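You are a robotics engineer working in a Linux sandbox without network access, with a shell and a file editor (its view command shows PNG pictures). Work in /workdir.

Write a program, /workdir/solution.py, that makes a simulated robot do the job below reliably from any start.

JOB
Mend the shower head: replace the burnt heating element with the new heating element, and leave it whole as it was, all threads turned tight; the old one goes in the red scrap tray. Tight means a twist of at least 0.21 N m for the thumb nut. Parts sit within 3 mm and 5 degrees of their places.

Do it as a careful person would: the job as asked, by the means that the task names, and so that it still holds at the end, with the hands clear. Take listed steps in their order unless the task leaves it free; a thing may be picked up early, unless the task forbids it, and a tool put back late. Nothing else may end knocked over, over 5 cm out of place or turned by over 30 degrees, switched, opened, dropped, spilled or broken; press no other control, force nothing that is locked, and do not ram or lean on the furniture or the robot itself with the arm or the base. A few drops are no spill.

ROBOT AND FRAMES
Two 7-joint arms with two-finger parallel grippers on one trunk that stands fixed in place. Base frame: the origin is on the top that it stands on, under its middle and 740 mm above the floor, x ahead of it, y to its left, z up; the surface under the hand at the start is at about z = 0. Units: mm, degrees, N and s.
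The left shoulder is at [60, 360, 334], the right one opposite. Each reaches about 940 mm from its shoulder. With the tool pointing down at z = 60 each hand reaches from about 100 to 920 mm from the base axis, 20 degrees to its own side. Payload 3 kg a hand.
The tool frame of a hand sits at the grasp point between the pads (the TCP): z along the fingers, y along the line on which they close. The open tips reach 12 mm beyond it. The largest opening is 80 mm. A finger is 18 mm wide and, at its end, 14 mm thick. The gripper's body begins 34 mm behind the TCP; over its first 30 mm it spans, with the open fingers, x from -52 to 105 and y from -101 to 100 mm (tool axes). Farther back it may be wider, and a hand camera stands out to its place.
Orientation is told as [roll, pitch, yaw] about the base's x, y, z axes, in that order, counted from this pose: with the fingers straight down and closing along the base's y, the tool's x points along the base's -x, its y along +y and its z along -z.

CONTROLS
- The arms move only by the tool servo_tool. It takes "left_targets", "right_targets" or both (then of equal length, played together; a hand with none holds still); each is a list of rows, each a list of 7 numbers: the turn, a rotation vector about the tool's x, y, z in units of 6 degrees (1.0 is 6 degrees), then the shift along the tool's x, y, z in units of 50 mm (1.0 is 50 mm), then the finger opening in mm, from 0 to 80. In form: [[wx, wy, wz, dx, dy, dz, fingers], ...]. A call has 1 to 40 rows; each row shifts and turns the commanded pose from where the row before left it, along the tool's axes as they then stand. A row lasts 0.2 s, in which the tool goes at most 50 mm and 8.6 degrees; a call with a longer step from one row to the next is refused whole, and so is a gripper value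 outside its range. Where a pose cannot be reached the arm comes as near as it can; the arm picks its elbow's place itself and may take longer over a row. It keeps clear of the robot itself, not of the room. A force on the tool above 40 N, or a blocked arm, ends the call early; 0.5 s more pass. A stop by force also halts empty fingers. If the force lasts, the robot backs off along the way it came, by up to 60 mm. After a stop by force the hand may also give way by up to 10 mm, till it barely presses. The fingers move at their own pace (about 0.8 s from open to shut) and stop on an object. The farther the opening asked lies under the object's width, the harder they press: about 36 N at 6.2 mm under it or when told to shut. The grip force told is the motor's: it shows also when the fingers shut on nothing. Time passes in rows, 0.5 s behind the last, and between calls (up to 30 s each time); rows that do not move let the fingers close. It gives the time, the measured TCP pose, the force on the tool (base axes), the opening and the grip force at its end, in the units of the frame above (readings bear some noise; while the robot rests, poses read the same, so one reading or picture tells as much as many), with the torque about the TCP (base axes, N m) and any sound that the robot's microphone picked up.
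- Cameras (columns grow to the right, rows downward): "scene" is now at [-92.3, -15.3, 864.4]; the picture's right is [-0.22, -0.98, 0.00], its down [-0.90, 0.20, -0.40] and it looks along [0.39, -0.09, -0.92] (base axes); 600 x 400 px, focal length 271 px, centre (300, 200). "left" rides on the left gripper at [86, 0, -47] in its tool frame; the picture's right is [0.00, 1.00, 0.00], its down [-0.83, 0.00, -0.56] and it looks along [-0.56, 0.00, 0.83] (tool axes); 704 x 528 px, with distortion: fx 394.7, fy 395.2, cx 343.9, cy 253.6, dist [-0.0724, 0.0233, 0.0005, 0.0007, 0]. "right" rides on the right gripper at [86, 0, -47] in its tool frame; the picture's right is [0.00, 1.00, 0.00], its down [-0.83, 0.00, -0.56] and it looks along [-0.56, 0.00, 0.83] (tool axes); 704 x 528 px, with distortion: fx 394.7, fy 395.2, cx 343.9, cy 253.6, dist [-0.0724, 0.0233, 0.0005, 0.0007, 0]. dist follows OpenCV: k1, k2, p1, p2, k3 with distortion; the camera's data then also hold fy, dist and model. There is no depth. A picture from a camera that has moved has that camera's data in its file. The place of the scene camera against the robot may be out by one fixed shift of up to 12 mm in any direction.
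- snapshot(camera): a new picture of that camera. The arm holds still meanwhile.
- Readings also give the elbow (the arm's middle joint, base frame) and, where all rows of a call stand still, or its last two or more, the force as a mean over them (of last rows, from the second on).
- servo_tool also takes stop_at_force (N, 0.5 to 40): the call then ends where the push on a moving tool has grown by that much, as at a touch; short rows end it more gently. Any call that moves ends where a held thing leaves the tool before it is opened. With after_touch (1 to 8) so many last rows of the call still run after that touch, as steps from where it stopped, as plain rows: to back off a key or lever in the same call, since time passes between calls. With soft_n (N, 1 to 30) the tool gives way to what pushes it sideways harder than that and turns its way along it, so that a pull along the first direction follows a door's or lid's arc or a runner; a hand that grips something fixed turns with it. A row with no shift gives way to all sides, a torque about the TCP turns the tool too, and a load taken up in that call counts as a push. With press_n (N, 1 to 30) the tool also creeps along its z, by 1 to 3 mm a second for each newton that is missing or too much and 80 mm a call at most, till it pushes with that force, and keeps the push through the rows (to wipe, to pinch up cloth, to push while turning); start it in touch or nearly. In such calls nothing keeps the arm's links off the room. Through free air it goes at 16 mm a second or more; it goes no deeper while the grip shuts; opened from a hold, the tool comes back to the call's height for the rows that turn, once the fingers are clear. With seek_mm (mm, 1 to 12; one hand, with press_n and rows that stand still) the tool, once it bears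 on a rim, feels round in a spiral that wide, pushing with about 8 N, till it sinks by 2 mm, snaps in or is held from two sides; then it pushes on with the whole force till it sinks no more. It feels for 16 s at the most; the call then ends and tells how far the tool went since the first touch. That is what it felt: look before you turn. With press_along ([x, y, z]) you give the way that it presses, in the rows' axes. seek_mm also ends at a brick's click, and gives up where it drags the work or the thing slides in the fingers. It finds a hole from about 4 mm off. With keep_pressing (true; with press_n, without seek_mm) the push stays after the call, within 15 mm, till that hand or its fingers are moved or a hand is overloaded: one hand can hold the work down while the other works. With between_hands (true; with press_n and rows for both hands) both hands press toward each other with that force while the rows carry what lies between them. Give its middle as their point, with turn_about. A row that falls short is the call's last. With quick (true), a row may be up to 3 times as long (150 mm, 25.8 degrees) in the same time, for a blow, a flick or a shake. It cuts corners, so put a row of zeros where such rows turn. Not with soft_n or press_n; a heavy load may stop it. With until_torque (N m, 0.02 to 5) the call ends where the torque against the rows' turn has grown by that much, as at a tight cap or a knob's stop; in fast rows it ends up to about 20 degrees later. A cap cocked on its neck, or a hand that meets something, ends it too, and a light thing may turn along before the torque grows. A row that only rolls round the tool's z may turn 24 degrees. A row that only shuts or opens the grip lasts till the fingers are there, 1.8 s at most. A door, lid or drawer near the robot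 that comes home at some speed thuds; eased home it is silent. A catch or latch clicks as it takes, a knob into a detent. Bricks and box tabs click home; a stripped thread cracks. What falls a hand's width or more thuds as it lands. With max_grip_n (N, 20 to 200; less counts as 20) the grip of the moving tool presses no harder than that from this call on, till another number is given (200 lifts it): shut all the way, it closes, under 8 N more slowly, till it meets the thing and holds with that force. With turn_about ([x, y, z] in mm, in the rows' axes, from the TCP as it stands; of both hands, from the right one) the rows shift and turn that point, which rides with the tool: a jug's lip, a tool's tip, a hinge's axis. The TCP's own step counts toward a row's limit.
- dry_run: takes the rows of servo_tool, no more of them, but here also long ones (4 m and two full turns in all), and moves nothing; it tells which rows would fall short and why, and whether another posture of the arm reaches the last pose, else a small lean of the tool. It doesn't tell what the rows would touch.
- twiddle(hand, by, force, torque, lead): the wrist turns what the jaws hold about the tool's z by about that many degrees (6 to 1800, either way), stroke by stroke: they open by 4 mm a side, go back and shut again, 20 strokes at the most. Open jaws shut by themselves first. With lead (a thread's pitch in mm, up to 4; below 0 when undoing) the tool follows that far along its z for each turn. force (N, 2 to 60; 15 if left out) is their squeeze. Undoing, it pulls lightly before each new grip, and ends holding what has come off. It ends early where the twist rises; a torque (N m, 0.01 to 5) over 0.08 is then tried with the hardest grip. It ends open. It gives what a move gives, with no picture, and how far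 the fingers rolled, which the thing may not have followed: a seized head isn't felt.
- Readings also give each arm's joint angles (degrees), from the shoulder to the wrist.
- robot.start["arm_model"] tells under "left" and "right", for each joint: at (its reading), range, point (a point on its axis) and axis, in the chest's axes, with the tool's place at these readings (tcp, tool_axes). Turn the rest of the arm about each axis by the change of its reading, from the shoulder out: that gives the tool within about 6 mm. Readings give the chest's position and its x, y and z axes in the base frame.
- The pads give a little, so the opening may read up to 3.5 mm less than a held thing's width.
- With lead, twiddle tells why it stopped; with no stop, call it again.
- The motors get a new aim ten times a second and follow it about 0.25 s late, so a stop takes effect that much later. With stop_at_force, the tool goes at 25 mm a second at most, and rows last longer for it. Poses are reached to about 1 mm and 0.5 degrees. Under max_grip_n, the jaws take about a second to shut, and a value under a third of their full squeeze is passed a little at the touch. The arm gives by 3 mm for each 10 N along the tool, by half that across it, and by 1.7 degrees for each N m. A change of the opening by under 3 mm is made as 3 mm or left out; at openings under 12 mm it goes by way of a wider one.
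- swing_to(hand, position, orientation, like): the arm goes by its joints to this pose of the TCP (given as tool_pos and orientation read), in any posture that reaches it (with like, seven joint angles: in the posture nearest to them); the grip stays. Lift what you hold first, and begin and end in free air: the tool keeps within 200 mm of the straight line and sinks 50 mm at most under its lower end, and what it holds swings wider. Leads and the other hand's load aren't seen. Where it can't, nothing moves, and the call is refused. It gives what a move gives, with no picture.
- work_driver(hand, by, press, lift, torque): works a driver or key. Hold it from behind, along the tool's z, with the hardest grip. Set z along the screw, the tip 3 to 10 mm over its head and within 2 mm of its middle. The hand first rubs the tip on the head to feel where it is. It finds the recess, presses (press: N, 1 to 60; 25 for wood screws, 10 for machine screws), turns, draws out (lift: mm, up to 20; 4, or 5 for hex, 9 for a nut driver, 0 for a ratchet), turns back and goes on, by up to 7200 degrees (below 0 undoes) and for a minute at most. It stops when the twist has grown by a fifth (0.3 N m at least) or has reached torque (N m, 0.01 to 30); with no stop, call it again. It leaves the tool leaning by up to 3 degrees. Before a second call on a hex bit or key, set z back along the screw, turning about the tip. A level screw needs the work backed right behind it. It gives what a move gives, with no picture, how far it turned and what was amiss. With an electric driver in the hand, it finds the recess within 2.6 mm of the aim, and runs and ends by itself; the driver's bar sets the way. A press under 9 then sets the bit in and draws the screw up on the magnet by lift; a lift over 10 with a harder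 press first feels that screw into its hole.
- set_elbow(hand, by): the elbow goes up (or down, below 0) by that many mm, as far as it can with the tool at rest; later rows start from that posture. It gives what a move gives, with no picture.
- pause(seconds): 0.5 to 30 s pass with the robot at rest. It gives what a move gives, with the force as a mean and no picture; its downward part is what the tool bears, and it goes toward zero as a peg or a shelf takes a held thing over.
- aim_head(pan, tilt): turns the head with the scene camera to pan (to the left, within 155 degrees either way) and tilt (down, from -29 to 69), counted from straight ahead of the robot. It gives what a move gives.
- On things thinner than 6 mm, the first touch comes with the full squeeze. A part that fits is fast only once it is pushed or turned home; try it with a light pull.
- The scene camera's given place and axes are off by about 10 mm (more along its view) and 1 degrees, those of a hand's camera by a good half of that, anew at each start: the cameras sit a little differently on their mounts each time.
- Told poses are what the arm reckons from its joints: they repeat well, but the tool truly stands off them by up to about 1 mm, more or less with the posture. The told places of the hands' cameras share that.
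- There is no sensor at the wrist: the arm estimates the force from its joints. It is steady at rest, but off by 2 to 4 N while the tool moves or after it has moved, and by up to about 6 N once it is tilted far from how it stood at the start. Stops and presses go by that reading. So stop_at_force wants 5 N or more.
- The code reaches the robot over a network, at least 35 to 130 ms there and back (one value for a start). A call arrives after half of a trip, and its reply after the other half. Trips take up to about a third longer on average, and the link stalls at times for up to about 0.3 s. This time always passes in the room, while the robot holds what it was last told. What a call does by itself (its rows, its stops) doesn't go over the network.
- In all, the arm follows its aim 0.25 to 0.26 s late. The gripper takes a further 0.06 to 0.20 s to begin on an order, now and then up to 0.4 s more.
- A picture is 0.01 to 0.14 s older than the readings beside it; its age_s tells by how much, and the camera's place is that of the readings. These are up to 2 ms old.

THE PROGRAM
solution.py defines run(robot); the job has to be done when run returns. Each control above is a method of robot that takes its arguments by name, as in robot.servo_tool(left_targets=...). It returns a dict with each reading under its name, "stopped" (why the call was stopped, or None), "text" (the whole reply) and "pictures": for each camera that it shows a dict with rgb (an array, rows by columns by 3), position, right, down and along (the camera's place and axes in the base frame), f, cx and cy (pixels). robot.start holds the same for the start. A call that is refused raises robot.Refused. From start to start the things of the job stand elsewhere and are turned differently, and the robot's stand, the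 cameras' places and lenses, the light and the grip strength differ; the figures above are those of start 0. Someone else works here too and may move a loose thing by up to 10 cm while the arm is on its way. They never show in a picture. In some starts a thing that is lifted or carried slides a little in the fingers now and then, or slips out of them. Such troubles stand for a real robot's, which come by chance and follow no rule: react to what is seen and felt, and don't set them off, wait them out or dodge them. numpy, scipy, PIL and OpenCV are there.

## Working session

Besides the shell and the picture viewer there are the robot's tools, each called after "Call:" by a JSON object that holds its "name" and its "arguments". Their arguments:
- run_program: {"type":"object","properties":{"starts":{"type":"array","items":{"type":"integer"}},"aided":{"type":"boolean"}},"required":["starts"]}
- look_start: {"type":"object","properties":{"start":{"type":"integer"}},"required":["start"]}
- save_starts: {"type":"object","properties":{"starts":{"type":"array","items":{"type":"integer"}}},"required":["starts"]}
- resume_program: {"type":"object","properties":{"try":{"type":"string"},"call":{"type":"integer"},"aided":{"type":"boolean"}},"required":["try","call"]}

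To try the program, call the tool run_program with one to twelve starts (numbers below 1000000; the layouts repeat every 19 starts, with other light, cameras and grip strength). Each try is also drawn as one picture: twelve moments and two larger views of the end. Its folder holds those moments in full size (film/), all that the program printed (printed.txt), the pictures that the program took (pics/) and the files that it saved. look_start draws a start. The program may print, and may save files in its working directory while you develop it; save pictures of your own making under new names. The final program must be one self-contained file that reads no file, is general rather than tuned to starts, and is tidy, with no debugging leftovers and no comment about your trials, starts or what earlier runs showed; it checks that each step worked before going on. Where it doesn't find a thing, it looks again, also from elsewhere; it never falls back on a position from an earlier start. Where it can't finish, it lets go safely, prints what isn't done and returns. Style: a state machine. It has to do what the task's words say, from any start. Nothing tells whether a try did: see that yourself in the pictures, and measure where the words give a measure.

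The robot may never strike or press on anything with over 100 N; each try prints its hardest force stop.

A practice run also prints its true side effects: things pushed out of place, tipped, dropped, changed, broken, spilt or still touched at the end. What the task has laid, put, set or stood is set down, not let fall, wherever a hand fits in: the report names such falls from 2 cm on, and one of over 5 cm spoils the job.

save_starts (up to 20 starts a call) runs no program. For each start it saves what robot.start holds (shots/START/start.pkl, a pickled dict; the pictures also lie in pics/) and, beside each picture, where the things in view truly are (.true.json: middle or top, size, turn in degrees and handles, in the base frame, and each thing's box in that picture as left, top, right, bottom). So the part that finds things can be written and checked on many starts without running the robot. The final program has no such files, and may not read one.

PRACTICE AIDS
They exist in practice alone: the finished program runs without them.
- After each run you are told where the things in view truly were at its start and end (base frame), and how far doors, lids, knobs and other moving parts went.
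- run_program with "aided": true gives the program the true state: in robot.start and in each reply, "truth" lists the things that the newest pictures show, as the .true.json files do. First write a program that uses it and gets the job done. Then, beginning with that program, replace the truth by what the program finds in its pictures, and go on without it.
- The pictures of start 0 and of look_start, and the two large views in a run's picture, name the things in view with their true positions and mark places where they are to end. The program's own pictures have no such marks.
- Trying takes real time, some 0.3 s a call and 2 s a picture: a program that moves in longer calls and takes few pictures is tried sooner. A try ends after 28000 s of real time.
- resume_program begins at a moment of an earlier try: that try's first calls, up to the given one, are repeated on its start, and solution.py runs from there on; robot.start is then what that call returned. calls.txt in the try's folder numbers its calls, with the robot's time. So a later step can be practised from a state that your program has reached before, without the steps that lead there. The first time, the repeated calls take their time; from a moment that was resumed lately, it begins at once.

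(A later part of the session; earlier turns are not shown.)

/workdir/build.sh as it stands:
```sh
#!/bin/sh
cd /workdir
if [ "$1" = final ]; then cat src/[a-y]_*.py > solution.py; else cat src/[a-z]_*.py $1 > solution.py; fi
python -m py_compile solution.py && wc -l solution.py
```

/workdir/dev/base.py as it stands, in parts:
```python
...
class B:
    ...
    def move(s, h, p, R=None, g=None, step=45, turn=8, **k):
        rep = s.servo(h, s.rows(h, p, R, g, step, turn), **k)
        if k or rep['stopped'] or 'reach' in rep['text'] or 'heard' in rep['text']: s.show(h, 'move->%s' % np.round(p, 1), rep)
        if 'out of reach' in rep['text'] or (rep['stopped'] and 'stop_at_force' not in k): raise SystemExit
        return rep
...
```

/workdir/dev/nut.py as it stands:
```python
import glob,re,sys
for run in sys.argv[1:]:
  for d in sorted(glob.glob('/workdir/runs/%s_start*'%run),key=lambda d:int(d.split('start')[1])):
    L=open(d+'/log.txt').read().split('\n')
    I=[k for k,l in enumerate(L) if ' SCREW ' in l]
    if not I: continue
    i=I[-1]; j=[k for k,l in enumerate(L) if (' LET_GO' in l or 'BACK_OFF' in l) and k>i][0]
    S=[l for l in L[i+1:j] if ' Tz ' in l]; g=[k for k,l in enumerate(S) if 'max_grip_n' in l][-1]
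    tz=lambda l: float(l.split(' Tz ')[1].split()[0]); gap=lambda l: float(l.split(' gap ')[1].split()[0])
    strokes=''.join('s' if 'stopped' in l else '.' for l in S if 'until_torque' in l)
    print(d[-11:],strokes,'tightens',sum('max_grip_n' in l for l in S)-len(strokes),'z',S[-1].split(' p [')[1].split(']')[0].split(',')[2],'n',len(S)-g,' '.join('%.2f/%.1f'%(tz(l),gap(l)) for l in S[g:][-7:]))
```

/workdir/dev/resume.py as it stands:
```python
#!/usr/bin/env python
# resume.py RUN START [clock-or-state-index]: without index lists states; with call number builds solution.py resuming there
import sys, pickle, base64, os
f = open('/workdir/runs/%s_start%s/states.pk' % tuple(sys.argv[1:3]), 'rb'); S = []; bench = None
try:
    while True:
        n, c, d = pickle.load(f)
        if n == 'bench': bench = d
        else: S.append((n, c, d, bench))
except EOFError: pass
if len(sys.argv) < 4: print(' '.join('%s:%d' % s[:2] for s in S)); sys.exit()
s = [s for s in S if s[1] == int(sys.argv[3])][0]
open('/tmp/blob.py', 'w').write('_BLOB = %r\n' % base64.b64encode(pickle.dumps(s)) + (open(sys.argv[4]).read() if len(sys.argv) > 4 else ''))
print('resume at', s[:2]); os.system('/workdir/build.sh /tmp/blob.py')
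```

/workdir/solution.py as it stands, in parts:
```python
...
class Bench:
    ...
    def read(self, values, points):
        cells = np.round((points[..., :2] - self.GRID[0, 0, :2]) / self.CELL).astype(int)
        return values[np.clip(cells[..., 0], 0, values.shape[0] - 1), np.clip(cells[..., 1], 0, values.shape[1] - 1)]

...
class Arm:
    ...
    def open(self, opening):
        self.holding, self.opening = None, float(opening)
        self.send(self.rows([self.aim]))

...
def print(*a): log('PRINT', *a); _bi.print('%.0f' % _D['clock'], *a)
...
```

Call:
{"name": "run_program", "arguments": {"starts": [153,154,155,156,157,158,159,160,161,162,163,164], "aided": true}}

```text
start 153: the program ran to its end; ended at 830 s after 458 calls; force stops 0; side effects: none; picture: runs/091_start153/film.png
truly, at the start (base frame, mm): heating element middle [209.0, 197.0, 21.0], turned 29.0 degrees; spray head middle [270.0, 90.0, 120.0], turned -90.0 degrees; thumb nut middle [270.0, 90.0, 158.0], turned -90.0 degrees; end cap middle [270.0, 90.0, 175.0], turned -90.0 degrees; scrap top [320.0, -210.0, 4.0], turned -90.0 degrees; washer tin middle [640.0, 550.0, 159.0], turned -90.0 degrees; grease tin middle [640.0, 680.0, 139.0], turned -90.0 degrees; shower leaflet middle [610.0, 81.0, 133.0], turned -100.0 degrees; putty tin middle [640.0, -430.0, 146.0], turned -90.0 degrees
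truly, at the end (base frame, mm): filter screen middle [270.0, 90.0, 126.0], turned -93.0 degrees; spray head middle [270.0, 89.0, 120.0], turned -92.0 degrees; thumb nut middle [270.0, 90.0, 158.0], turned 28.0 degrees; end cap middle [270.0, 90.0, 175.0], turned -90.0 degrees; burnt heating element middle [307.0, -205.0, 25.0], turned -124.0 degrees; scrap top [320.0, -210.0, 4.0], turned -90.0 degrees
830 The shower head is mended, and the burnt element lies in the scrap tray.

start 154: the program ran to its end; ended at 769 s after 412 calls; force stops 0; side effects: none; picture: runs/091_start154/film.png
truly, at the start (base frame, mm): heating element middle [328.0, 359.0, 21.0], turned -144.0 degrees; spray head middle [220.0, 40.0, 120.0], turned -90.0 degrees; thumb nut middle [220.0, 40.0, 158.0], turned -90.0 degrees; end cap middle [220.0, 40.0, 175.0], turned -90.0 degrees; scrap top [270.0, -260.0, 4.0], turned -90.0 degrees; shower leaflet middle [501.0, 31.0, 133.0], turned -88.0 degrees; washer tin middle [590.0, 500.0, 159.0], turned -90.0 degrees; grease tin middle [590.0, 630.0, 139.0], turned -90.0 degrees; putty tin middle [590.0, -480.0, 146.0], turned -90.0 degrees
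truly, at the end (base frame, mm): spray head middle [220.0, 41.0, 120.0], turned -86.0 degrees; thumb nut middle [220.0, 40.0, 158.0], turned 16.0 degrees; end cap middle [220.0, 40.0, 175.0], turned -103.0 degrees; burnt heating element middle [265.0, -261.0, 25.0], turned -131.0 degrees; scrap top [270.0, -260.0, 4.0], turned -90.0 degrees
769 The shower head is mended, and the burnt element lies in the scrap tray.

start 155: the program ran to its end; ended at 843 s after 467 calls; force stops 0; side effects: none; picture: runs/091_start155/film.png
truly, at the start (base frame, mm): heating element middle [384.0, 307.0, 21.0], turned 61.0 degrees; spray head middle [220.0, 40.0, 120.0], turned -90.0 degrees; thumb nut middle [220.0, 40.0, 158.0], turned -90.0 degrees; end cap middle [220.0, 40.0, 175.0], turned -90.0 degrees; scrap top [270.0, -260.0, 4.0], turned -90.0 degrees; washer tin middle [590.0, 500.0, 159.0], turned -90.0 degrees; shower leaflet middle [517.0, 11.0, 133.0], turned -84.0 degrees; grease tin middle [590.0, 630.0, 139.0], turned -90.0 degrees; putty tin middle [590.0, -480.0, 146.0], turned -90.0 degrees
truly, at the end (base frame, mm): spray head middle [220.0, 39.0, 120.0], turned -86.0 degrees; thumb nut middle [220.0, 40.0, 158.0], turned 1.0 degrees; end cap middle [220.0, 40.0, 175.0], turned -89.0 degrees; burnt heating element middle [263.0, -261.0, 25.0], turned -132.0 degrees; scrap top [270.0, -260.0, 4.0], turned -90.0 degrees
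843 The shower head is mended, and the burnt element lies in the scrap tray.

start 156: the program ran to its end; ended at 854 s after 472 calls; force stops 0; side effects: none; picture: runs/091_start156/film.png
truly, at the start (base frame, mm): heating element middle [170.0, 170.0, 21.0], turned 4.0 degrees; spray head middle [270.0, 40.0, 120.0], turned -90.0 degrees; thumb nut middle [270.0, 40.0, 158.0], turned -90.0 degrees; end cap middle [270.0, 40.0, 175.0], turned -90.0 degrees; scrap top [320.0, -260.0, 4.0], turned -90.0 degrees; putty tin middle [640.0, -480.0, 146.0], turned -90.0 degrees; shower leaflet middle [596.0, 24.0, 133.0], turned -79.0 degrees; washer tin middle [640.0, 500.0, 159.0], turned -90.0 degrees
truly, at the end (base frame, mm): spray head middle [269.0, 40.0, 120.0], turned -89.0 degrees; thumb nut middle [270.0, 40.0, 158.0], turned 66.0 degrees; end cap middle [270.0, 40.0, 175.0], turned -98.0 degrees; burnt heating element middle [311.0, -262.0, 25.0], turned -136.0 degrees; scrap top [320.0, -260.0, 4.0], turned -90.0 degrees
610 thumb nut: the fingers shut to 0 mm
645 thumb nut: it slipped out of the fingers
854 The shower head is mended, and the burnt element lies in the scrap tray.

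start 157: the program ran to its end; ended at 787 s after 412 calls; force stops 0; side effects: none; picture: runs/091_start157/film.png
truly, at the start (base frame, mm): heating element middle [302.0, 185.0, 21.0], turned -169.0 degrees; spray head middle [220.0, 40.0, 120.0], turned -90.0 degrees; thumb nut middle [220.0, 40.0, 158.0], turned -90.0 degrees; end cap middle [220.0, 40.0, 175.0], turned -90.0 degrees; scrap top [270.0, -260.0, 4.0], turned -90.0 degrees; washer tin middle [590.0, 500.0, 159.0], turned -90.0 degrees; shower leaflet middle [537.0, 51.0, 133.0], turned -92.0 degrees; putty tin middle [590.0, -480.0, 146.0], turned -90.0 degrees; grease tin middle [590.0, 630.0, 139.0], turned -90.0 degrees
truly, at the end (base frame, mm): spray head middle [220.0, 40.0, 120.0], turned -87.0 degrees; thumb nut middle [220.0, 40.0, 158.0], turned 12.0 degrees; end cap middle [220.0, 40.0, 175.0], turned -89.0 degrees; burnt heating element middle [264.0, -265.0, 25.0], turned -132.0 degrees; scrap top [270.0, -260.0, 4.0], turned -90.0 degrees
787 The shower head is mended, and the burnt element lies in the scrap tray.

start 158: the program ran to its end; ended at 814 s after 435 calls; force stops 0; side effects: none; picture: runs/091_start158/film.png
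truly, at the start (base frame, mm): heating element middle [250.0, -211.0, 21.0], turned -38.0 degrees; spray head middle [270.0, -110.0, 120.0], turned -90.0 degrees; thumb nut middle [270.0, -110.0, 158.0], turned -90.0 degrees; end cap middle [270.0, -110.0, 175.0], turned -90.0 degrees; scrap top [320.0, -410.0, 4.0], turned -90.0 degrees; shower leaflet middle [585.0, -109.0, 133.0], turned -83.0 degrees; red scrap tray middle [320.0, -410.0, 14.0], turned -90.0 degrees; putty tin middle [640.0, -630.0, 146.0], turned -90.0 degrees
truly, at the end (base frame, mm): spray head middle [269.0, -110.0, 120.0], turned -103.0 degrees; thumb nut middle [270.0, -110.0, 158.0], turned 17.0 degrees; end cap middle [270.0, -110.0, 175.0], turned -71.0 degrees; burnt heating element middle [315.0, -397.0, 25.0], turned -148.0 degrees; scrap top [320.0, -410.0, 4.0], turned -90.0 degrees
565 spray head: the fingers shut to 0 mm
814 The shower head is mended, and the burnt element lies in the scrap tray.

start 159: the program ran to its end; ended at 799 s after 477 calls; force stops 0; side effects: none; picture: runs/091_start159/film.png
truly, at the start (base frame, mm): heating element middle [84.0, 168.0, 21.0], turned 29.0 degrees; spray head middle [270.0, 90.0, 120.0], turned -90.0 degrees; thumb nut middle [270.0, 90.0, 158.0], turned -90.0 degrees; end cap middle [270.0, 90.0, 175.0], turned -90.0 degrees; scrap top [320.0, -210.0, 4.0], turned -90.0 degrees; washer tin middle [640.0, 550.0, 159.0], turned -90.0 degrees; putty tin middle [640.0, -430.0, 146.0], turned -90.0 degrees; shower leaflet middle [543.0, 102.0, 133.0], turned -97.0 degrees; grease tin middle [640.0, 680.0, 139.0], turned -90.0 degrees
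truly, at the end (base frame, mm): filter screen middle [270.0, 90.0, 126.0], turned -83.0 degrees; spray head middle [270.0, 89.0, 120.0], turned -92.0 degrees; thumb nut middle [270.0, 90.0, 158.0], turned 1.0 degrees; end cap middle [270.0, 90.0, 175.0], turned -95.0 degrees; burnt heating element middle [317.0, -214.0, 25.0], turned -116.0 degrees; scrap top [320.0, -210.0, 4.0], turned -90.0 degrees
799 The shower head is mended, and the burnt element lies in the scrap tray.

start 160: the program ran to its end; ended at 782 s after 403 calls; force stops 0; side effects: none; picture: runs/091_start160/film.png
truly, at the start (base frame, mm): heating element middle [428.0, 202.0, 21.0], turned 119.0 degrees; spray head middle [270.0, -60.0, 120.0], turned -90.0 degrees; thumb nut middle [270.0, -60.0, 158.0], turned -90.0 degrees; end cap middle [270.0, -60.0, 175.0], turned -90.0 degrees; scrap top [320.0, -360.0, 4.0], turned -90.0 degrees; shower leaflet middle [573.0, -92.0, 133.0], turned -91.0 degrees; washer tin middle [640.0, 400.0, 159.0], turned -90.0 degrees; putty tin middle [640.0, -580.0, 146.0], turned -90.0 degrees
truly, at the end (base frame, mm): heating element middle [269.0, -60.0, 83.0], turned 29.0 degrees; spray head middle [270.0, -60.0, 120.0], turned -91.0 degrees; thumb nut middle [270.0, -60.0, 158.0], turned 12.0 degrees; end cap middle [270.0, -60.0, 175.0], turned -90.0 degrees; burnt heating element middle [305.0, -354.0, 25.0], turned -144.0 degrees; scrap top [320.0, -360.0, 4.0], turned -90.0 degrees
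782 The shower head is mended, and the burnt element lies in the scrap tray.

start 161: the program ran to its end; ended at 829 s after 417 calls; force stops 0; side effects: none; picture: runs/091_start161/film.png
truly, at the start (base frame, mm): heating element middle [319.0, 299.0, 21.0], turned 25.0 degrees; spray head middle [220.0, 40.0, 120.0], turned -90.0 degrees; thumb nut middle [220.0, 40.0, 158.0], turned -90.0 degrees; end cap middle [220.0, 40.0, 175.0], turned -90.0 degrees; scrap top [270.0, -260.0, 4.0], turned -90.0 degrees; shower leaflet middle [529.0, 11.0, 133.0], turned -92.0 degrees; washer tin middle [590.0, 500.0, 159.0], turned -90.0 degrees; putty tin middle [590.0, -480.0, 146.0], turned -90.0 degrees
truly, at the end (base frame, mm): spray head middle [221.0, 40.0, 120.0], turned -86.0 degrees; thumb nut middle [220.0, 40.0, 158.0], turned -45.0 degrees; end cap middle [220.0, 40.0, 175.0], turned -89.0 degrees; burnt heating element middle [260.0, -263.0, 25.0], turned -150.0 degrees; scrap top [270.0, -260.0, 4.0], turned -90.0 degrees
391 burnt heating element: it slipped out of the fingers
828 The shower head is mended, and the burnt element lies in the scrap tray.

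start 162: the program ran to its end; ended at 728 s after 398 calls; force stops 1, the hardest at 40 N; side effects: none; picture: runs/091_start162/film.png
truly, at the start (base frame, mm): heating element middle [333.0, 197.0, 21.0], turned -104.0 degrees; spray head middle [270.0, 40.0, 120.0], turned -90.0 degrees; thumb nut middle [270.0, 40.0, 158.0], turned -90.0 degrees; end cap middle [270.0, 40.0, 175.0], turned -90.0 degrees; scrap top [320.0, -260.0, 4.0], turned -90.0 degrees; washer tin middle [640.0, 500.0, 159.0], turned -90.0 degrees; putty tin middle [640.0, -480.0, 146.0], turned -90.0 degrees; grease tin middle [640.0, 630.0, 139.0], turned -90.0 degrees; shower leaflet middle [608.0, 37.0, 133.0], turned -84.0 degrees
truly, at the end (base frame, mm): spray head middle [270.0, 39.0, 120.0], turned -89.0 degrees; thumb nut middle [270.0, 40.0, 158.0], turned 109.0 degrees; end cap middle [270.0, 40.0, 175.0], turned -89.0 degrees; burnt heating element middle [303.0, -263.0, 25.0], turned -134.0 degrees; scrap top [320.0, -260.0, 4.0], turned -90.0 degrees
728 The shower head is mended, and the burnt element lies in the scrap tray.

start 163: the program ran to its end; ended at 861 s after 453 calls; force stops 0; side effects: none; picture: runs/091_start163/film.png
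truly, at the start (base frame, mm): heating element middle [84.0, 156.0, 21.0], turned -111.0 degrees; spray head middle [220.0, 140.0, 120.0], turned -90.0 degrees; thumb nut middle [220.0, 140.0, 158.0], turned -90.0 degrees; end cap middle [220.0, 140.0, 175.0], turned -90.0 degrees; scrap top [270.0, -160.0, 4.0], turned -90.0 degrees; washer tin middle [590.0, 600.0, 159.0], turned -90.0 degrees; shower leaflet middle [501.0, 130.0, 133.0], turned -97.0 degrees; putty tin middle [590.0, -380.0, 146.0], turned -90.0 degrees
truly, at the end (base frame, mm): filter screen middle [220.0, 140.0, 126.0], turned -88.0 degrees; spray head middle [220.0, 141.0, 120.0], turned -71.0 degrees; thumb nut middle [220.0, 140.0, 158.0], turned 13.0 degrees; end cap middle [220.0, 140.0, 175.0], turned -99.0 degrees; burnt heating element middle [267.0, -167.0, 25.0], turned -100.0 degrees; scrap top [270.0, -160.0, 4.0], turned -90.0 degrees; putty tin middle [590.0, -380.0, 146.0], turned -90.0 degrees
861 The shower head is mended, and the burnt element lies in the scrap tray.

start 164: the program ran to its end; ended at 881 s after 456 calls; force stops 0; side effects: none; picture: runs/091_start164/film.png
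truly, at the start (base frame, mm): heating element middle [96.0, 147.0, 21.0], turned -9.0 degrees; spray head middle [270.0, -210.0, 120.0], turned -90.0 degrees; thumb nut middle [270.0, -210.0, 158.0], turned -90.0 degrees; end cap middle [270.0, -210.0, 175.0], turned -90.0 degrees; scrap top [320.0, -510.0, 4.0], turned -90.0 degrees; washer tin middle [640.0, 250.0, 159.0], turned -90.0 degrees; shower leaflet middle [590.0, -189.0, 133.0], turned -100.0 degrees; red scrap tray middle [320.0, -510.0, 14.0], turned -90.0 degrees
truly, at the end (base frame, mm): spray head middle [271.0, -210.0, 120.0], turned -102.0 degrees; thumb nut middle [270.0, -210.0, 158.0], turned 9.0 degrees; end cap middle [270.0, -210.0, 175.0], turned -91.0 degrees; burnt heating element middle [320.0, -503.0, 25.0], turned -154.0 degrees; scrap top [320.0, -510.0, 4.0], turned -90.0 degrees
625 spray head: the fingers shut to 0 mm
880 The shower head is mended, and the burnt element lies in the scrap tray.
```

```bash
cd /workdir; python dev/audit.py 091; python dev/nut.py 091; grep -n "force on the tool\|40 N\|backed off" runs/091_start162/log.txt | cut -c1-260; awk '/PRESS end cap/{f=1} /LET_GO end/{f=0} f' runs/091_start162/log.txt | sed -e 's/  */ /g' | cut -c1-250
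```

```text
091_start153 62/0 (off 1.3) 62/0 ring109/0 118/0 88/0 Tz0.57 152/0 snap 166/0
091_start154 62/0 (off 1.7) 62/0 ring109/0 118/0 88/0 Tz0.32 152/0 snap 166/0
091_start155 62/0 (off 0.9) 62/0 ring109/0 118/0 88/0 Tz0.58 152/0 snap 166/0
091_start156 62/0 (off 1.3) 62/0 ring109/0 118/0 88/0 Tz0.43 152/0 snap 166/0 
       thumb nut: the fingers shut to 0 mm 610.1  [GRASP] at [328.9, -140.0, 13.9] ->  [398.0, -136.0, 6.0] foot 0.0 tilt 0 
       thumb nut: it slipped out of the fingers 645.0  [CARRY] at [397.4, -137.4, 146.2] ->  [400.0, -135.0, 6.0] foot 0.0 tilt 0
091_start157 62/0 (off 1.5) 62/0 ring109/0 118/0 88/0 Tz0.27 152/0 snap 166/0
091_start158 62/0 (off 2.2) 62/0 ring109/0 118/0 88/0 Tz0.60 152/0 snap 166/0 
       spray head: the fingers shut to 0 mm 564.6  [GRASP] at [430.0, 219.1, 64.3] ->  [419.0, 309.0, 32.0] foot 0.0 tilt 0
091_start159 62/0 (off 0.6) 62/0 ring109/0 118/0 88/0 Tz0.38 152/0 snap 166/0
091_start160 62/0 (off 0.7) 62/0 ring109/0 118/0 88/0 Tz0.37 152/0 snap 166/0
091_start161 62/0 (off 1.3) 62/0 ring109/0 118/0 88/0 Tz0.34 152/0 snap 166/0 
       burnt heating element: it slipped out of the fingers 391.3  [CARRY] at [219.2, 40.8, 228.3] ->  [219.0, 40.0, 83.0] foot 62.0 tilt 0
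091_start162 62/0 (off 1.1) 62/0 ring109/0 118/0 88/0 Tz0.16 152/0 snap 166/0
091_start163 62/0 (off 1.0) 62/0 ring109/0 118/0 88/0 Tz0.20 152/0 snap 166/0
091_start164 62/0 (off 1.8) 62/0 ring109/0 118/0 88/0 Tz0.47 152/0 snap 166/0 
       spray head: the fingers shut to 0 mm 624.6  [GRASP] at [450.5, 158.6, 64.6] ->  [481.0, 249.0, 32.0] foot 0.0 tilt 0
91_start153 ........s tightens 1 z  167.2 n 9 -0.06/30.5 -0.09/30.0 -0.22/29.5 0.02/29.2 0.42/29.5 0.47/30.0 0.57/30.5
91_start154 ........s tightens 1 z  167.2 n 16 -0.01/30.1 -0.44/29.4 0.19/29.3 0.45/29.5 0.40/30.0 0.41/30.4 0.32/30.7
91_start155 ..s..s..s tightens 3 z  167.1 n 5 0.65/29.3 0.73/29.5 0.70/30.0 0.65/30.4 0.58/30.8
91_start156 ........s tightens 1 z  167.5 n 17 0.11/29.8 0.04/29.4 0.41/29.2 0.75/29.4 0.65/30.0 0.47/30.4 0.43/30.9
91_start157 ........s tightens 1 z  166.7 n 16 -0.09/30.2 -0.28/30.0 -0.09/29.3 0.42/29.3 0.46/29.8 0.34/30.2 0.27/30.7
91_start158 ........s tightens 1 z  166.6 n 15 0.16/30.2 0.10/29.7 0.31/29.4 0.67/29.4 0.58/30.0 0.29/30.5 0.60/30.8
91_start159 ........s tightens 1 z  166.9 n 4 0.14/29.6 0.30/30.1 0.41/30.4 0.38/30.9
91_start160 ........s tightens 1 z  166.7 n 11 -0.10/30.5 -0.01/30.1 -0.01/29.5 0.33/29.3 0.56/29.7 0.53/30.1 0.37/30.6
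91_start161 ........s tightens 1 z  167.0 n 5 -0.14/29.2 0.39/29.2 0.57/29.7 0.52/30.2 0.34/30.5
91_start162 ........s tightens 1 z  167.9 n 17 -0.18/30.2 -0.23/29.7 -0.03/29.3 0.45/29.5 0.46/30.0 0.28/30.4 0.16/30.8
91_start163 ........s tightens 1 z  167.3 n 17 -0.13/30.0 -0.17/29.6 0.36/29.2 0.47/29.6 0.61/30.0 0.58/30.3 0.20/30.7
91_start164 ........s tightens 1 z  167.5 n 16 0.06/30.2 0.08/29.7 0.03/29.4 0.62/29.4 0.68/30.0 0.48/30.2 0.47/30.8
145: 243.6 #135     l 14 {'stop_at_force': 6.0} p [450.8, 380.4, 64.0] o [-0.1, 0.1, 3.0] F [1.4, -0.5, -0.3] Tz -0.01 gap 28.9 stopped in row 10 (left hand): the force on the tool passed its limit at 40 N (the readings are from after the stop); the commanded 
 710.3 #386 PRESS end cap
 711.7 #387 l 4 p [270.3, 39.7, 182.1] o [-0.1, 0.1, -56.7] F [1.3, -0.5, -0.6] Tz 0.09 gap 18.9 
 714.2 #388 l 22 {'stop_at_force': 16} p [270.3, 39.8, 181.1] o [-0.1, 0.1, -56.7] F [0.2, 1.4, 3.0] Tz 0.02 gap 18.9 
 715.5 #389 l 4 p [270.6, 39.8, 182.2] o [-0.1, 0.1, -56.7] F [1.4, -0.2, -0.4] Tz 0.03 gap 18.9 
 719.2 #390 l 22 {'stop_at_force': 24} p [270.3, 40.3, 179.8] o [0.1, -0.2, -56.9] F [1.1, 0.3, 0.0] Tz 0.03 gap 18.9 heard: snap
 720.0 #391 l 1 p [270.3, 40.3, 179.8] o [0.0, -0.2, -56.8] F [1.2, -0.1, -0.4] Tz 0.03 gap 18.9 
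```

```bash
cd /workdir; dev/lg 091 162 222 256 330; grep -l "passed its limit" runs/0[5-9]*/log.txt | wc -l; grep -H "passed its limit" runs/0[6-9]*/log.txt | sed -e 's/  */ /g; s/runs\///; s/log.txt//' | cut -c1-200
```

```text
 222.5 #128 l 6 {'saf': 10} p [270.0,40.2,152.6] o [-0.1,0.0,-56.6] F [0.9,-1.1,-0.2] Tz 0.07 gap 45.0 
 224.1 #129 l 1 {'max_grip_n': 200} p [270.1,40.2,152.6] o [-0.1,0.0,-56.6] F [1.2,-1.1,-0.1] Tz 0.07 gap 28.9 
 224.1 #129 CARRY spray head
 225.9 #130 l 6 p [269.7,40.7,164.8] o [-0.1,0.0,-56.6] F [1.1,-0.1,-0.9] Tz 0.0 gap 28.9 
 227.9 #131 l 7 p [269.8,40.3,254.6] o [-0.1,0.0,-56.6] F [0.4,-1.0,-1.2] Tz 0.04 gap 28.9 
 231.2 #132 l 14 p [449.6,381.1,254.6] o [-0.1,0.1,3.1] F [2.4,-1.3,-0.9] Tz 0.06 gap 28.9 
 231.2 #132 SET_DOWN spray head
 239.8 #133 l 40 {'saf': 8} p [450.3,380.5,95.1] o [-0.1,0.1,3.0] F [1.0,-0.3,-0.7] Tz -0.05 gap 28.9 
 241.1 #134 l 4 {'saf': 8} p [450.4,380.3,78.6] o [-0.1,0.1,3.0] F [1.0,-0.1,-0.5] Tz 0.08 gap 28.9 
 243.6 #135 l 14 {'saf': 6.0} p [450.8,380.4,64.0] o [-0.1,0.1,3.0] F [1.4,-0.5,-0.3] Tz -0.01 gap 28.9 stopped in row 10 (left hand): the force on the tool passed its limit at 40 N (the readings are from after the stop); 
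 243.6 #135 LET_GO spray head
 244.6 #136 l 1 p [450.8,380.4,63.9] o [-0.1,0.1,3.0] F [1.9,-0.4,-0.2] Tz -0.01 gap 44.9 
 246.3 #137 l 6 p [450.5,380.5,139.0] o [-0.1,0.1,3.0] F [0.1,-0.6,0.2] Tz -0.12 gap 44.9 
 246.3 #138 best spray head [451.5 381.3 32. ] lean 0 1.21 | [443.1 389.3 32. ] lean 180 0.42 TRUE [451.0,380.0,32.0] foot 0.0 tilt 0
 246.3 #138 LOOK_ROUND spray head
 248.3 #140 l 4 p [450.5,380.1,225.1] o [-0.1,0.1,3.0] F [0.6,-0.5,-1.1] Tz 0.13 gap 44.9 
 251.1 #142 l 10 p [379.1,359.4,540.1] o [0.1,-0.3,-0.1] F [1.4,-1.0,-0.6] Tz 0.07 gap 79.9 
 252.0 #143 swing l [379.9,359.9,539.9] [-1.0,-40.7,0.7,125.1,0.4,95.3,-0.6] 
 252.0 #144 CHOOSE 
 252.0 #145 move filter screen BENCH left [269.4 41.1 137.3] [47. 0.] -> [ 170. -140. 19.3] [47. 75.] cost 251 cpu 1.3
 252.0 #145 APPROACH filter screen
11
061_start58/: 705.9 #372 r 12 {'until_torque': 0.35} p [269.6, 89.4, 165.0] o [0.1, 0.0, 24.9] F [-1.7, -2.5, 4.8] Tz 0.04 gap 29.3 stopped in row 9 (right hand): the force on the tool passed its limi
061_start71/: 133.8 #71 l 14 {'stop_at_force': 6.0} p [349.8, -180.7, 29.8] o [0.1, 0.0, -136.4] F [0.9, 2.2, 2.4] Tz -0.05 gap 0.0 stopped in row 1 (left hand): the force on the tool passed its limit
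061_start71/: 765.3 #381 r 12 {'until_torque': 0.35} p [269.9, -9.6, 165.0] o [-0.2, 0.3, -76.3] F [-1.1, 0.2, 3.4] Tz 0.05 gap 29.4 stopped in row 12 (right hand): the force on the tool passed its li
068_start81/: 739.9 #398 r 1 p [220.2, 40.0, 164.4] o [0.1, -0.1, 57.0] F [0.8, -3.0, 3.8] Tz -0.04 gap 29.4 stopped in row 1 (right hand): the force on the tool passed its limit at 40 N (the readings
068_start81/: 739.9 #398 PRINT thumb nut: stopped in row 1 (right hand): the force on the tool passed its limit at 40 N (the readings are from after the stop); the commanded pose is now the measured o
070_start97/: 789.4 #404 r 3 {'press_n': 8, 'seek_mm': 4} p [220.3, 41.2, 168.7] o [-0.1, -0.2, 68.1] F [0.7, 0.9, -0.3] Tz 0.23 gap 27.6 the right tool went since the first touch: [-0.5, 1.7, -26.0] 
079_start121/: 582.9 #335 r 40 {'stop_at_force': 6.0} p [270.4, 90.9, 194.8] o [0.0, -0.2, 64.8] F [-0.2, -2.2, -0.1] Tz 0.01 gap 27.4 stopped in row 30 (right hand): the force on the tool passed its 
079_start124/: 552.1 #288 l 3 {'press_n': 8, 'seek_mm': 4} p [269.5, 40.8, 152.2] o [0.1, 0.0, -57.1] F [-2.0, -2.3, -1.2] Tz 0.12 gap 28.7 the left tool went since the first touch: [0.5, 1.0, -16.4] 
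087_start16/: 721.5 #356 l 12 {'until_torque': 0.35} p [220.1, -9.4, 167.0] o [0.0, 0.3, -46.5] F [-0.1, -0.6, 0.7] Tz 0.02 gap 31.2 stopped in row 7 (left hand): the force on the tool passed its limi
091_start162/: 243.6 #135 l 14 {'stop_at_force': 6.0} p [450.8, 380.4, 64.0] o [-0.1, 0.1, 3.0] F [1.4, -0.5, -0.3] Tz -0.01 gap 28.9 stopped in row 10 (left hand): the force on the tool passed its li
```

```bash
cd /workdir; for s in 146 150; do python dev/resume.py 086 $s | tr ' ' '\n' | grep back_off | tr '\n' ' '; python dev/audit.py 086 | grep -A3 start$s | cut -c1-200; done
cat > /tmp/conv.py <<'E'

_load0 = _load
def _load(robot, blob):
    job, state = _load0(robot, blob)
    job.world.trail = dict(job.world.loose); job.world.trail[job.move.part] = job.move.held
    job.world.ring_askew = False
    return job, state
E
```

```text
back_off:230 086_start146 62/0 (off 1.7) 62/0 ring109/0 118/0 88/0 Tz0.16 152/0 snap 166/0 
       new heating element: it slipped out of the fingers 432.6  [CARRY] at [382.7, 288.9, 150.7] ->  [355.0, 250.0, 16.0] foot -7.0 tilt 90
086_start147 62/0 (off 1.6) 62/0 ring109/0 118/0 88/0 Tz0.37 152/0 snap 166/0 
       thumb nut: the fingers shut to 0 mm 653.7  [GRASP] at [269.6, 159.4, 14.1] ->  [202.0, 150.0, 6.0] foot 0.0 tilt 0
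back_off:214 back_off:239 086_start150 62/180 (off 0.7) 62/0 ring109/0 118/0 88/0 Tz0.17 152/0 snap 166/0 
       new heating element: it slipped out of the fingers 403.1  [CARRY] at [190.2, 198.5, 151.5] ->  [181.0, 140.0, 16.0] foot -7.0 tilt 90 
       new heating element: it slipped out of the fingers 442.8  [CARRY] at [179.1, 139.4, 164.3] ->  [165.0, 229.0, 16.0] foot -7.0 tilt 90
086_start151 62/0 (off 0.3) 62/0 ring109/0 118/0 88/0 Tz0.32 152/0 snap 166/0 
```

```bash
cd /workdir; python dev/resume.py 086 150 214 /tmp/conv.py
```

```text
1816 solution.py
resume at ('back_off', 214)
```

Call:
{"name": "resume_program", "arguments": {"try": "086_start150", "call": 214, "aided": true}}

```text
start 150: the program ran to its end; ended at 938 s after 338 calls; force stops 0; side effects: none; picture: runs/092_start150/film.png
truly, at the start (base frame, mm): heating element middle [190.0, 199.0, 21.0], turned 161.0 degrees; spray head middle [270.0, 40.0, 120.0], turned -90.0 degrees; thumb nut middle [270.0, 40.0, 158.0], turned -90.0 degrees; end cap middle [270.0, 40.0, 175.0], turned -90.0 degrees; scrap top [320.0, -260.0, 4.0], turned -90.0 degrees; shower leaflet middle [563.0, 42.0, 133.0], turned -92.0 degrees; washer tin middle [640.0, 500.0, 159.0], turned -90.0 degrees; putty tin middle [640.0, -480.0, 146.0], turned -90.0 degrees; red scrap tray middle [320.0, -260.0, 14.0], turned -90.0 degrees
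truly, at the end (base frame, mm): spray head middle [270.0, 39.0, 120.0], turned -86.0 degrees; thumb nut middle [270.0, 40.0, 158.0], turned 100.0 degrees; end cap middle [270.0, 40.0, 175.0], turned -35.0 degrees; burnt heating element middle [315.0, -274.0, 25.0], turned -151.0 degrees; scrap top [320.0, -260.0, 4.0], turned -90.0 degrees
446 new heating element: it slipped out of the fingers
938 The shower head is mended, and the burnt element lies in the scrap tray.
```

```bash
cd /workdir; python dev/resume.py 086 146 230 /tmp/conv.py
```

```text
1816 solution.py
resume at ('back_off', 230)
```

Call:
{"name": "resume_program", "arguments": {"try": "086_start146", "call": 230, "aided": true}}

```text
start 146: the program ran to its end; ended at 892 s after 229 calls; force stops 0; side effects: none; picture: runs/093_start146/film.png
truly, at the start (base frame, mm): heating element middle [384.0, 290.0, 21.0], turned -13.0 degrees; spray head middle [270.0, -10.0, 120.0], turned -90.0 degrees; thumb nut middle [270.0, -10.0, 158.0], turned -90.0 degrees; end cap middle [270.0, -10.0, 175.0], turned -90.0 degrees; scrap top [320.0, -310.0, 4.0], turned -90.0 degrees; putty tin middle [640.0, -530.0, 146.0], turned -90.0 degrees; washer tin middle [640.0, 450.0, 159.0], turned -90.0 degrees; shower leaflet middle [560.0, -9.0, 133.0], turned -92.0 degrees
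truly, at the end (base frame, mm): spray head middle [270.0, -11.0, 120.0], turned -83.0 degrees; thumb nut middle [270.0, -10.0, 158.0], turned -65.0 degrees; end cap middle [270.0, -10.0, 175.0], turned -100.0 degrees; burnt heating element middle [308.0, -301.0, 25.0], turned -172.0 degrees; scrap top [320.0, -310.0, 4.0], turned -90.0 degrees
892 The shower head is mended, and the burnt element lies in the scrap tray.
```

```bash
cd /workdir; python dev/audit.py 092 093; for r in 092_start150 093_start146; do grep -h " best \| move \|PRINT" runs/$r/log.txt | head -14 | sed -e 's/  */ /g' | cut -c1-170; echo; done
```

```text
092_start150 62/0 (off 0.5) 62/0 ring109/0 118/0 88/0 Tz0.44 152/0 snap 166/0 
       new heating element: it slipped out of the fingers 445.8  [CARRY] at [180.5, 139.4, 164.9] ->  [170.0, 151.0, 16.0] foot -7.0 tilt 90
093_start146 62/0 (off 1.5) 62/0 ring109/0 118/0 88/0 Tz0.43 152/0 snap 166/0
 416.6 #226 best ting element [179.9 139.9 17.5] lean 90 1.06 | [270.7 39.5 83.1] lean 0 0.67 TRUE [181.0, 140.0, 16.0] foot -7.0 tilt 90
 416.6 #226 best ting element [179.9 139.9 17.5] lean 90 1.06 | [270.7 39.5 83.1] lean 0 0.67 TRUE [181.0, 140.0, 16.0] foot -7.0 tilt 90
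 422.2 #254 move new heating element BENCH right [179.9 139.9 27. ] [ 47. 114.7] -> [ 350. -420. 27.] [ 47. -30.] cost 837 cpu 2.8
 434.1 #256 best ting element [179.3 139.8 17.5] lean 90 0.86 | [179.5 140. 17.5] lean 90 0.84 TRUE [181.0, 140.0, 16.0] foot -7.0 tilt 90
 445.8 #261 PRINT new heating element: it slipped out of the fingers
 460.2 #273 best ting element [169.9 150.9 17.5] lean 90 1.05 | [170.7 143.5 21. ] lean 0 0.68 TRUE [170.0, 151.0, 16.0] foot -7.0 tilt 90
 460.2 #273 best ting element [169.9 150.9 17.5] lean 90 1.05 | [170.7 143.5 21. ] lean 0 0.68 TRUE [170.0, 151.0, 16.0] foot -7.0 tilt 90
 465.6 #277 move new heating element BENCH right [169.9 150.9 22.5] [-15. 14.4] -> [ 410. -400. 22.5] [ -15. -135.] cost 1000 cpu 1.5
 473.3 #279 best ting element [169.6 150.3 17.5] lean 90 0.86 | [169.3 150.3 17.5] lean 90 0.81 TRUE [170.0, 151.0, 16.0] foot -7.0 tilt 90
 507.3 #291 best ting element [ 410.7 -400.4 17.5] lean 90 0.74 | [ 416.6 -394.1 21. ] lean 0 0.57 TRUE [411.0, -399.0, 16.0] foot -7.0 tilt 90
 515.6 #352 move new heating element BENCH right [ 410.7 -400.4 22.5] [ -25. -131.5] -> [390. 160. 26.1] [50. 75.] cost 1056 cpu 1.0
 526.9 #354 best ting element [ 410.5 -399.8 17.5] lean 90 0.68 | [ 408.1 -400.1 21. ] lean 0 0.31 TRUE [411.0, -399.0, 16.0] foot -7.0 tilt 90
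 565.2 #366 best ting element [386.8 160.9 21. ] lean 0 1.07 | [383. 165. 17.5] lean 90 0.44 TRUE [388.0, 161.0, 21.0] foot 0.0 tilt 0
 578.7 #373 move new heating element ROD right [386.8 160.9 36. ] [47. 70.] -> [269.4 39.9 98. ] [47. 0.] cost 510 cpu 0.1

 446.4 #241 best ting element [353.1 250.3 17.5] lean 90 1.00 | [352.9 250.7 21. ] lean 0 0.57 TRUE [355.0, 250.0, 16.0] foot -7.0 tilt 90
 446.4 #241 best ting element [353.1 250.3 17.5] lean 90 1.00 | [352.9 250.7 21. ] lean 0 0.57 TRUE [355.0, 250.0, 16.0] foot -7.0 tilt 90
 450.5 #245 move new heating element BENCH left [353.1 250.3 22.5] [ 50. -117.5] -> [370. 520. 26.1] [ -25. -120.] cost 1591 cpu 0.5
 457.4 #247 best ting element [353.3 250.7 17.5] lean 90 0.93 | [353.3 250.7 17.5] lean 90 0.93 TRUE [355.0, 250.0, 16.0] foot -7.0 tilt 90
 483.2 #258 best ting element [369.7 523.4 21. ] lean 0 0.93 | [367.9 515.2 17.5] lean 90 0.64 TRUE [371.0, 523.0, 21.0] foot 0.0 tilt 0
 492.3 #265 move new heating element ROD left [369.7 523.4 36. ] [47. 80.] -> [269. -10.1 98. ] [47. 0.] cost 740 cpu 0.1
 498.3 #267 best ting element [369.1 523.2 21. ] lean 0 1.02 | [425.3 557.9 17.5] lean 90 0.40 TRUE [371.0, 523.0, 21.0] foot 0.0 tilt 0
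 538.0 #281 best ting element [268.6 -9.3 82.9] lean 0 0.82 | [268.4 -8.9 154.6] lean 1 0.29 TRUE [270.0, -9.0, 83.0] foot 62.0 tilt 0
 545.1 #288 move heating chamber with its seal ring ROD right [169.4 160. 37. ] [ 47. -45.] -> [269. -10.1 99. ] [47. 0.] cost 224 cpu 0.1
 551.6 #290 best ts seal ring [169.5 159.9 28. ] lean 0 1.12 | [169.6 159.7 28. ] lean 180 0.70 TRUE [171.0, 160.0, 24.0] foot 0.0 tilt 0
 570.3 #297 best seal ring [268.6 -8.7 239. ] lean 0 0.83 | [268.7 -8.7 232.8] lean 0 0.59 TRUE [270.0, -9.0, 241.0] foot 236.0 tilt 0
 594.4 #305 best ts seal ring [269.2 -10.7 89.5] lean 0 0.89 | [261.4 32.4 23.5] lean 90 0.31 TRUE [270.0, -11.0, 86.0] foot 62.0 tilt 0
 601.1 #312 move filter screen ROD left [ 190.4 -180.8 19.3] [47. 60.] -> [269. -10.1 137.3] [47. 0.] cost 373 cpu 0.1
 608.0 #314 best ilter screen [ 190.3 -180.7 8. ] lean 0 1.15 | [ 190.7 -180.3 8. ] lean 180 0.79 TRUE [191.0, -181.0, 8.0] foot 0.0 tilt 0
```

```bash
cd /workdir; ./build.sh final; awk 'length>120' solution.py; python - <<'E'
import ast,re
src=open('solution.py').read(); tree=ast.parse(src)
defs=set()
for n in ast.walk(tree):
    if isinstance(n,(ast.FunctionDef,ast.ClassDef)): defs.add(n.name)
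    if isinstance(n,(ast.Import,ast.ImportFrom)): defs|={(a.asname or a.name) for a in n.names}
    if isinstance(n,ast.Name) and isinstance(n.ctx,ast.Store): defs.add(n.id)
    if isinstance(n,ast.Attribute) and isinstance(n.ctx,ast.Store): defs.add(n.attr)
    if isinstance(n,ast.arg): defs.add(n.arg)
print('used once:',[d for d in sorted(defs) if len(re.findall(r'\b%s\b'%re.escape(d),src))<2])
# unused locals / args per function
for f in ast.walk(tree):
    if isinstance(f,ast.FunctionDef):
        st={n.id for n in ast.walk(f) if isinstance(n,ast.Name) and isinstance(n.ctx,ast.Store)}|{a.arg for a in f.args.args}
        ld={n.id for n in ast.walk(f) if isinstance(n,ast.Name) and isinstance(n.ctx,ast.Load)}
        u=st-ld-{'_','self'}
        if u: print(f.name,u)
E
grep -n -i "truth\|open(\|pickle\|debug\|trial\|start [0-9]\|run [0-9]" solution.py | cut -c1-140; grep -n "#" solution.py | sed 's/.*# //' | grep -v "^-----" | cut -c1-130 | head -100
```

```text
1704 solution.py
used once: ['__call__', '__matmul__', 'approach', 'back_off', 'carry', 'check_ring', 'choose', 'finish', 'give_up', 'let_go', 'look_round', 'press', 'screw', 'set_down', 'survey', 'unscrew']
608:    def is_open(self, point):
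830:    def open(self, opening):
1054:        return self.bench.is_open(spot) and not taken
1528:        arm.open(NUT.width + 12)
1635:            arm.open(self.move.grip.opening)
1637:            arm.open(0)
1648:        arm.open(move.grip.opening)
1682:            arm.open(self.move.grip.opening)
outline as (radius, height) corners, from the hole in its foot to the hole in its top
the angles to the vertical at which it can come to rest
height of its foot above the bench when it sits in the head
height of the grasp point
width at the grasp point
the hand's tilt at the head: a part deep on the rod needs the palm out of the way
the ring can cling to the chamber, so the two are moved as one
what shows of the chamber round its ring
the ring's pose in the chamber's frame
it runs from the head's axis to the back of the bench
the nut's foot meets the thread at that height
N m
circles of nozzles on the spray head
their height above its foot
the least score of a sighting
the same for the scene camera, whose few pixels match by chance more often
a sighting with this score ends a search
overexposed, it has no tint left
the side has an outline
a few edges fit by chance
much else in the room is pale
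this plain outline nearly fits the cap at any lean
its ring is gone
they show in glare and in shade alike
the bowl behind it is pale, too
few parts stop there
where the last two joints meet, in the tool's frame
body
its thicker middle
box on its back
camera
round a joint
it stands out on the inner side
The furniture begins where the mat ends; gaps between its legs and the head's outline do not count.
The pale leaflet leans back. The shelves rise at once, and can reach behind the leaflet's ends.
The arms keep clear of the robot's mast and of each other's feet by themselves; it is only tight there.
an empty hand crosses the bench at this height
joint angles with the elbow straight back
degrees that the wrist rolls in one stroke on the nut
the commanded pose, from which rows count
the width of what is in the fingers
a snap has been heard since the fingers last shut
its camera's mounting error
the head's axis as this arm sees it
Rows count from the aim, so keep it true: a small drift is mostly friction, a large one is the aim's error.
near enough will do
a touch leaves the aim on its way, as far as the tool got
the hand's tilts on the bench, in the order of preference
changes of tilt that tip a part on to its next face
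mm beside the hand; the second is the last resort
costs of a grasp, beyond its distance from the head
on top of another part
the hand's tilt at the grasp
and at the release
degrees from closing across a lying part; at 90 the fingers close on its ends
1 or -1: they open wide to that side, and sweep the part in as they shut
the part's pose in the tool's frame
what belongs on the rod, from the bottom up
what is seated on it
the poses of the other parts
the pose at which each was last seen or held
if so, it has to be fitted on its own
it has toppled, so its upper end points away from where it came down
it shows as well where it sits true
the uppermost
set it ready while there is still room
the mast hinders the arms
it lies on its hub
a change of tilt swings the elbow, so it needs room
the hand looks at a part from this far above its grasp
mm off the chamber's axis at which the ring still finds the rod
N; the jaws slip round the nut before they can harm its thread
N m, with a margin for the error of the reading
moves and searches for one part, or setbacks in all, before the job is given up
the move under way
(arm, tool pose) at which an arm has been blocked
moves and searches for each part
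or it cannot be made out from this side
it has become two parts
tips off the spray head
the nut draws the jaws to the true axis
its ring lies loose
only upside down does it slide over the thread
what should bear it is not there
it is caught and needs a new run, or it has slid down in the fingers and is seated
```

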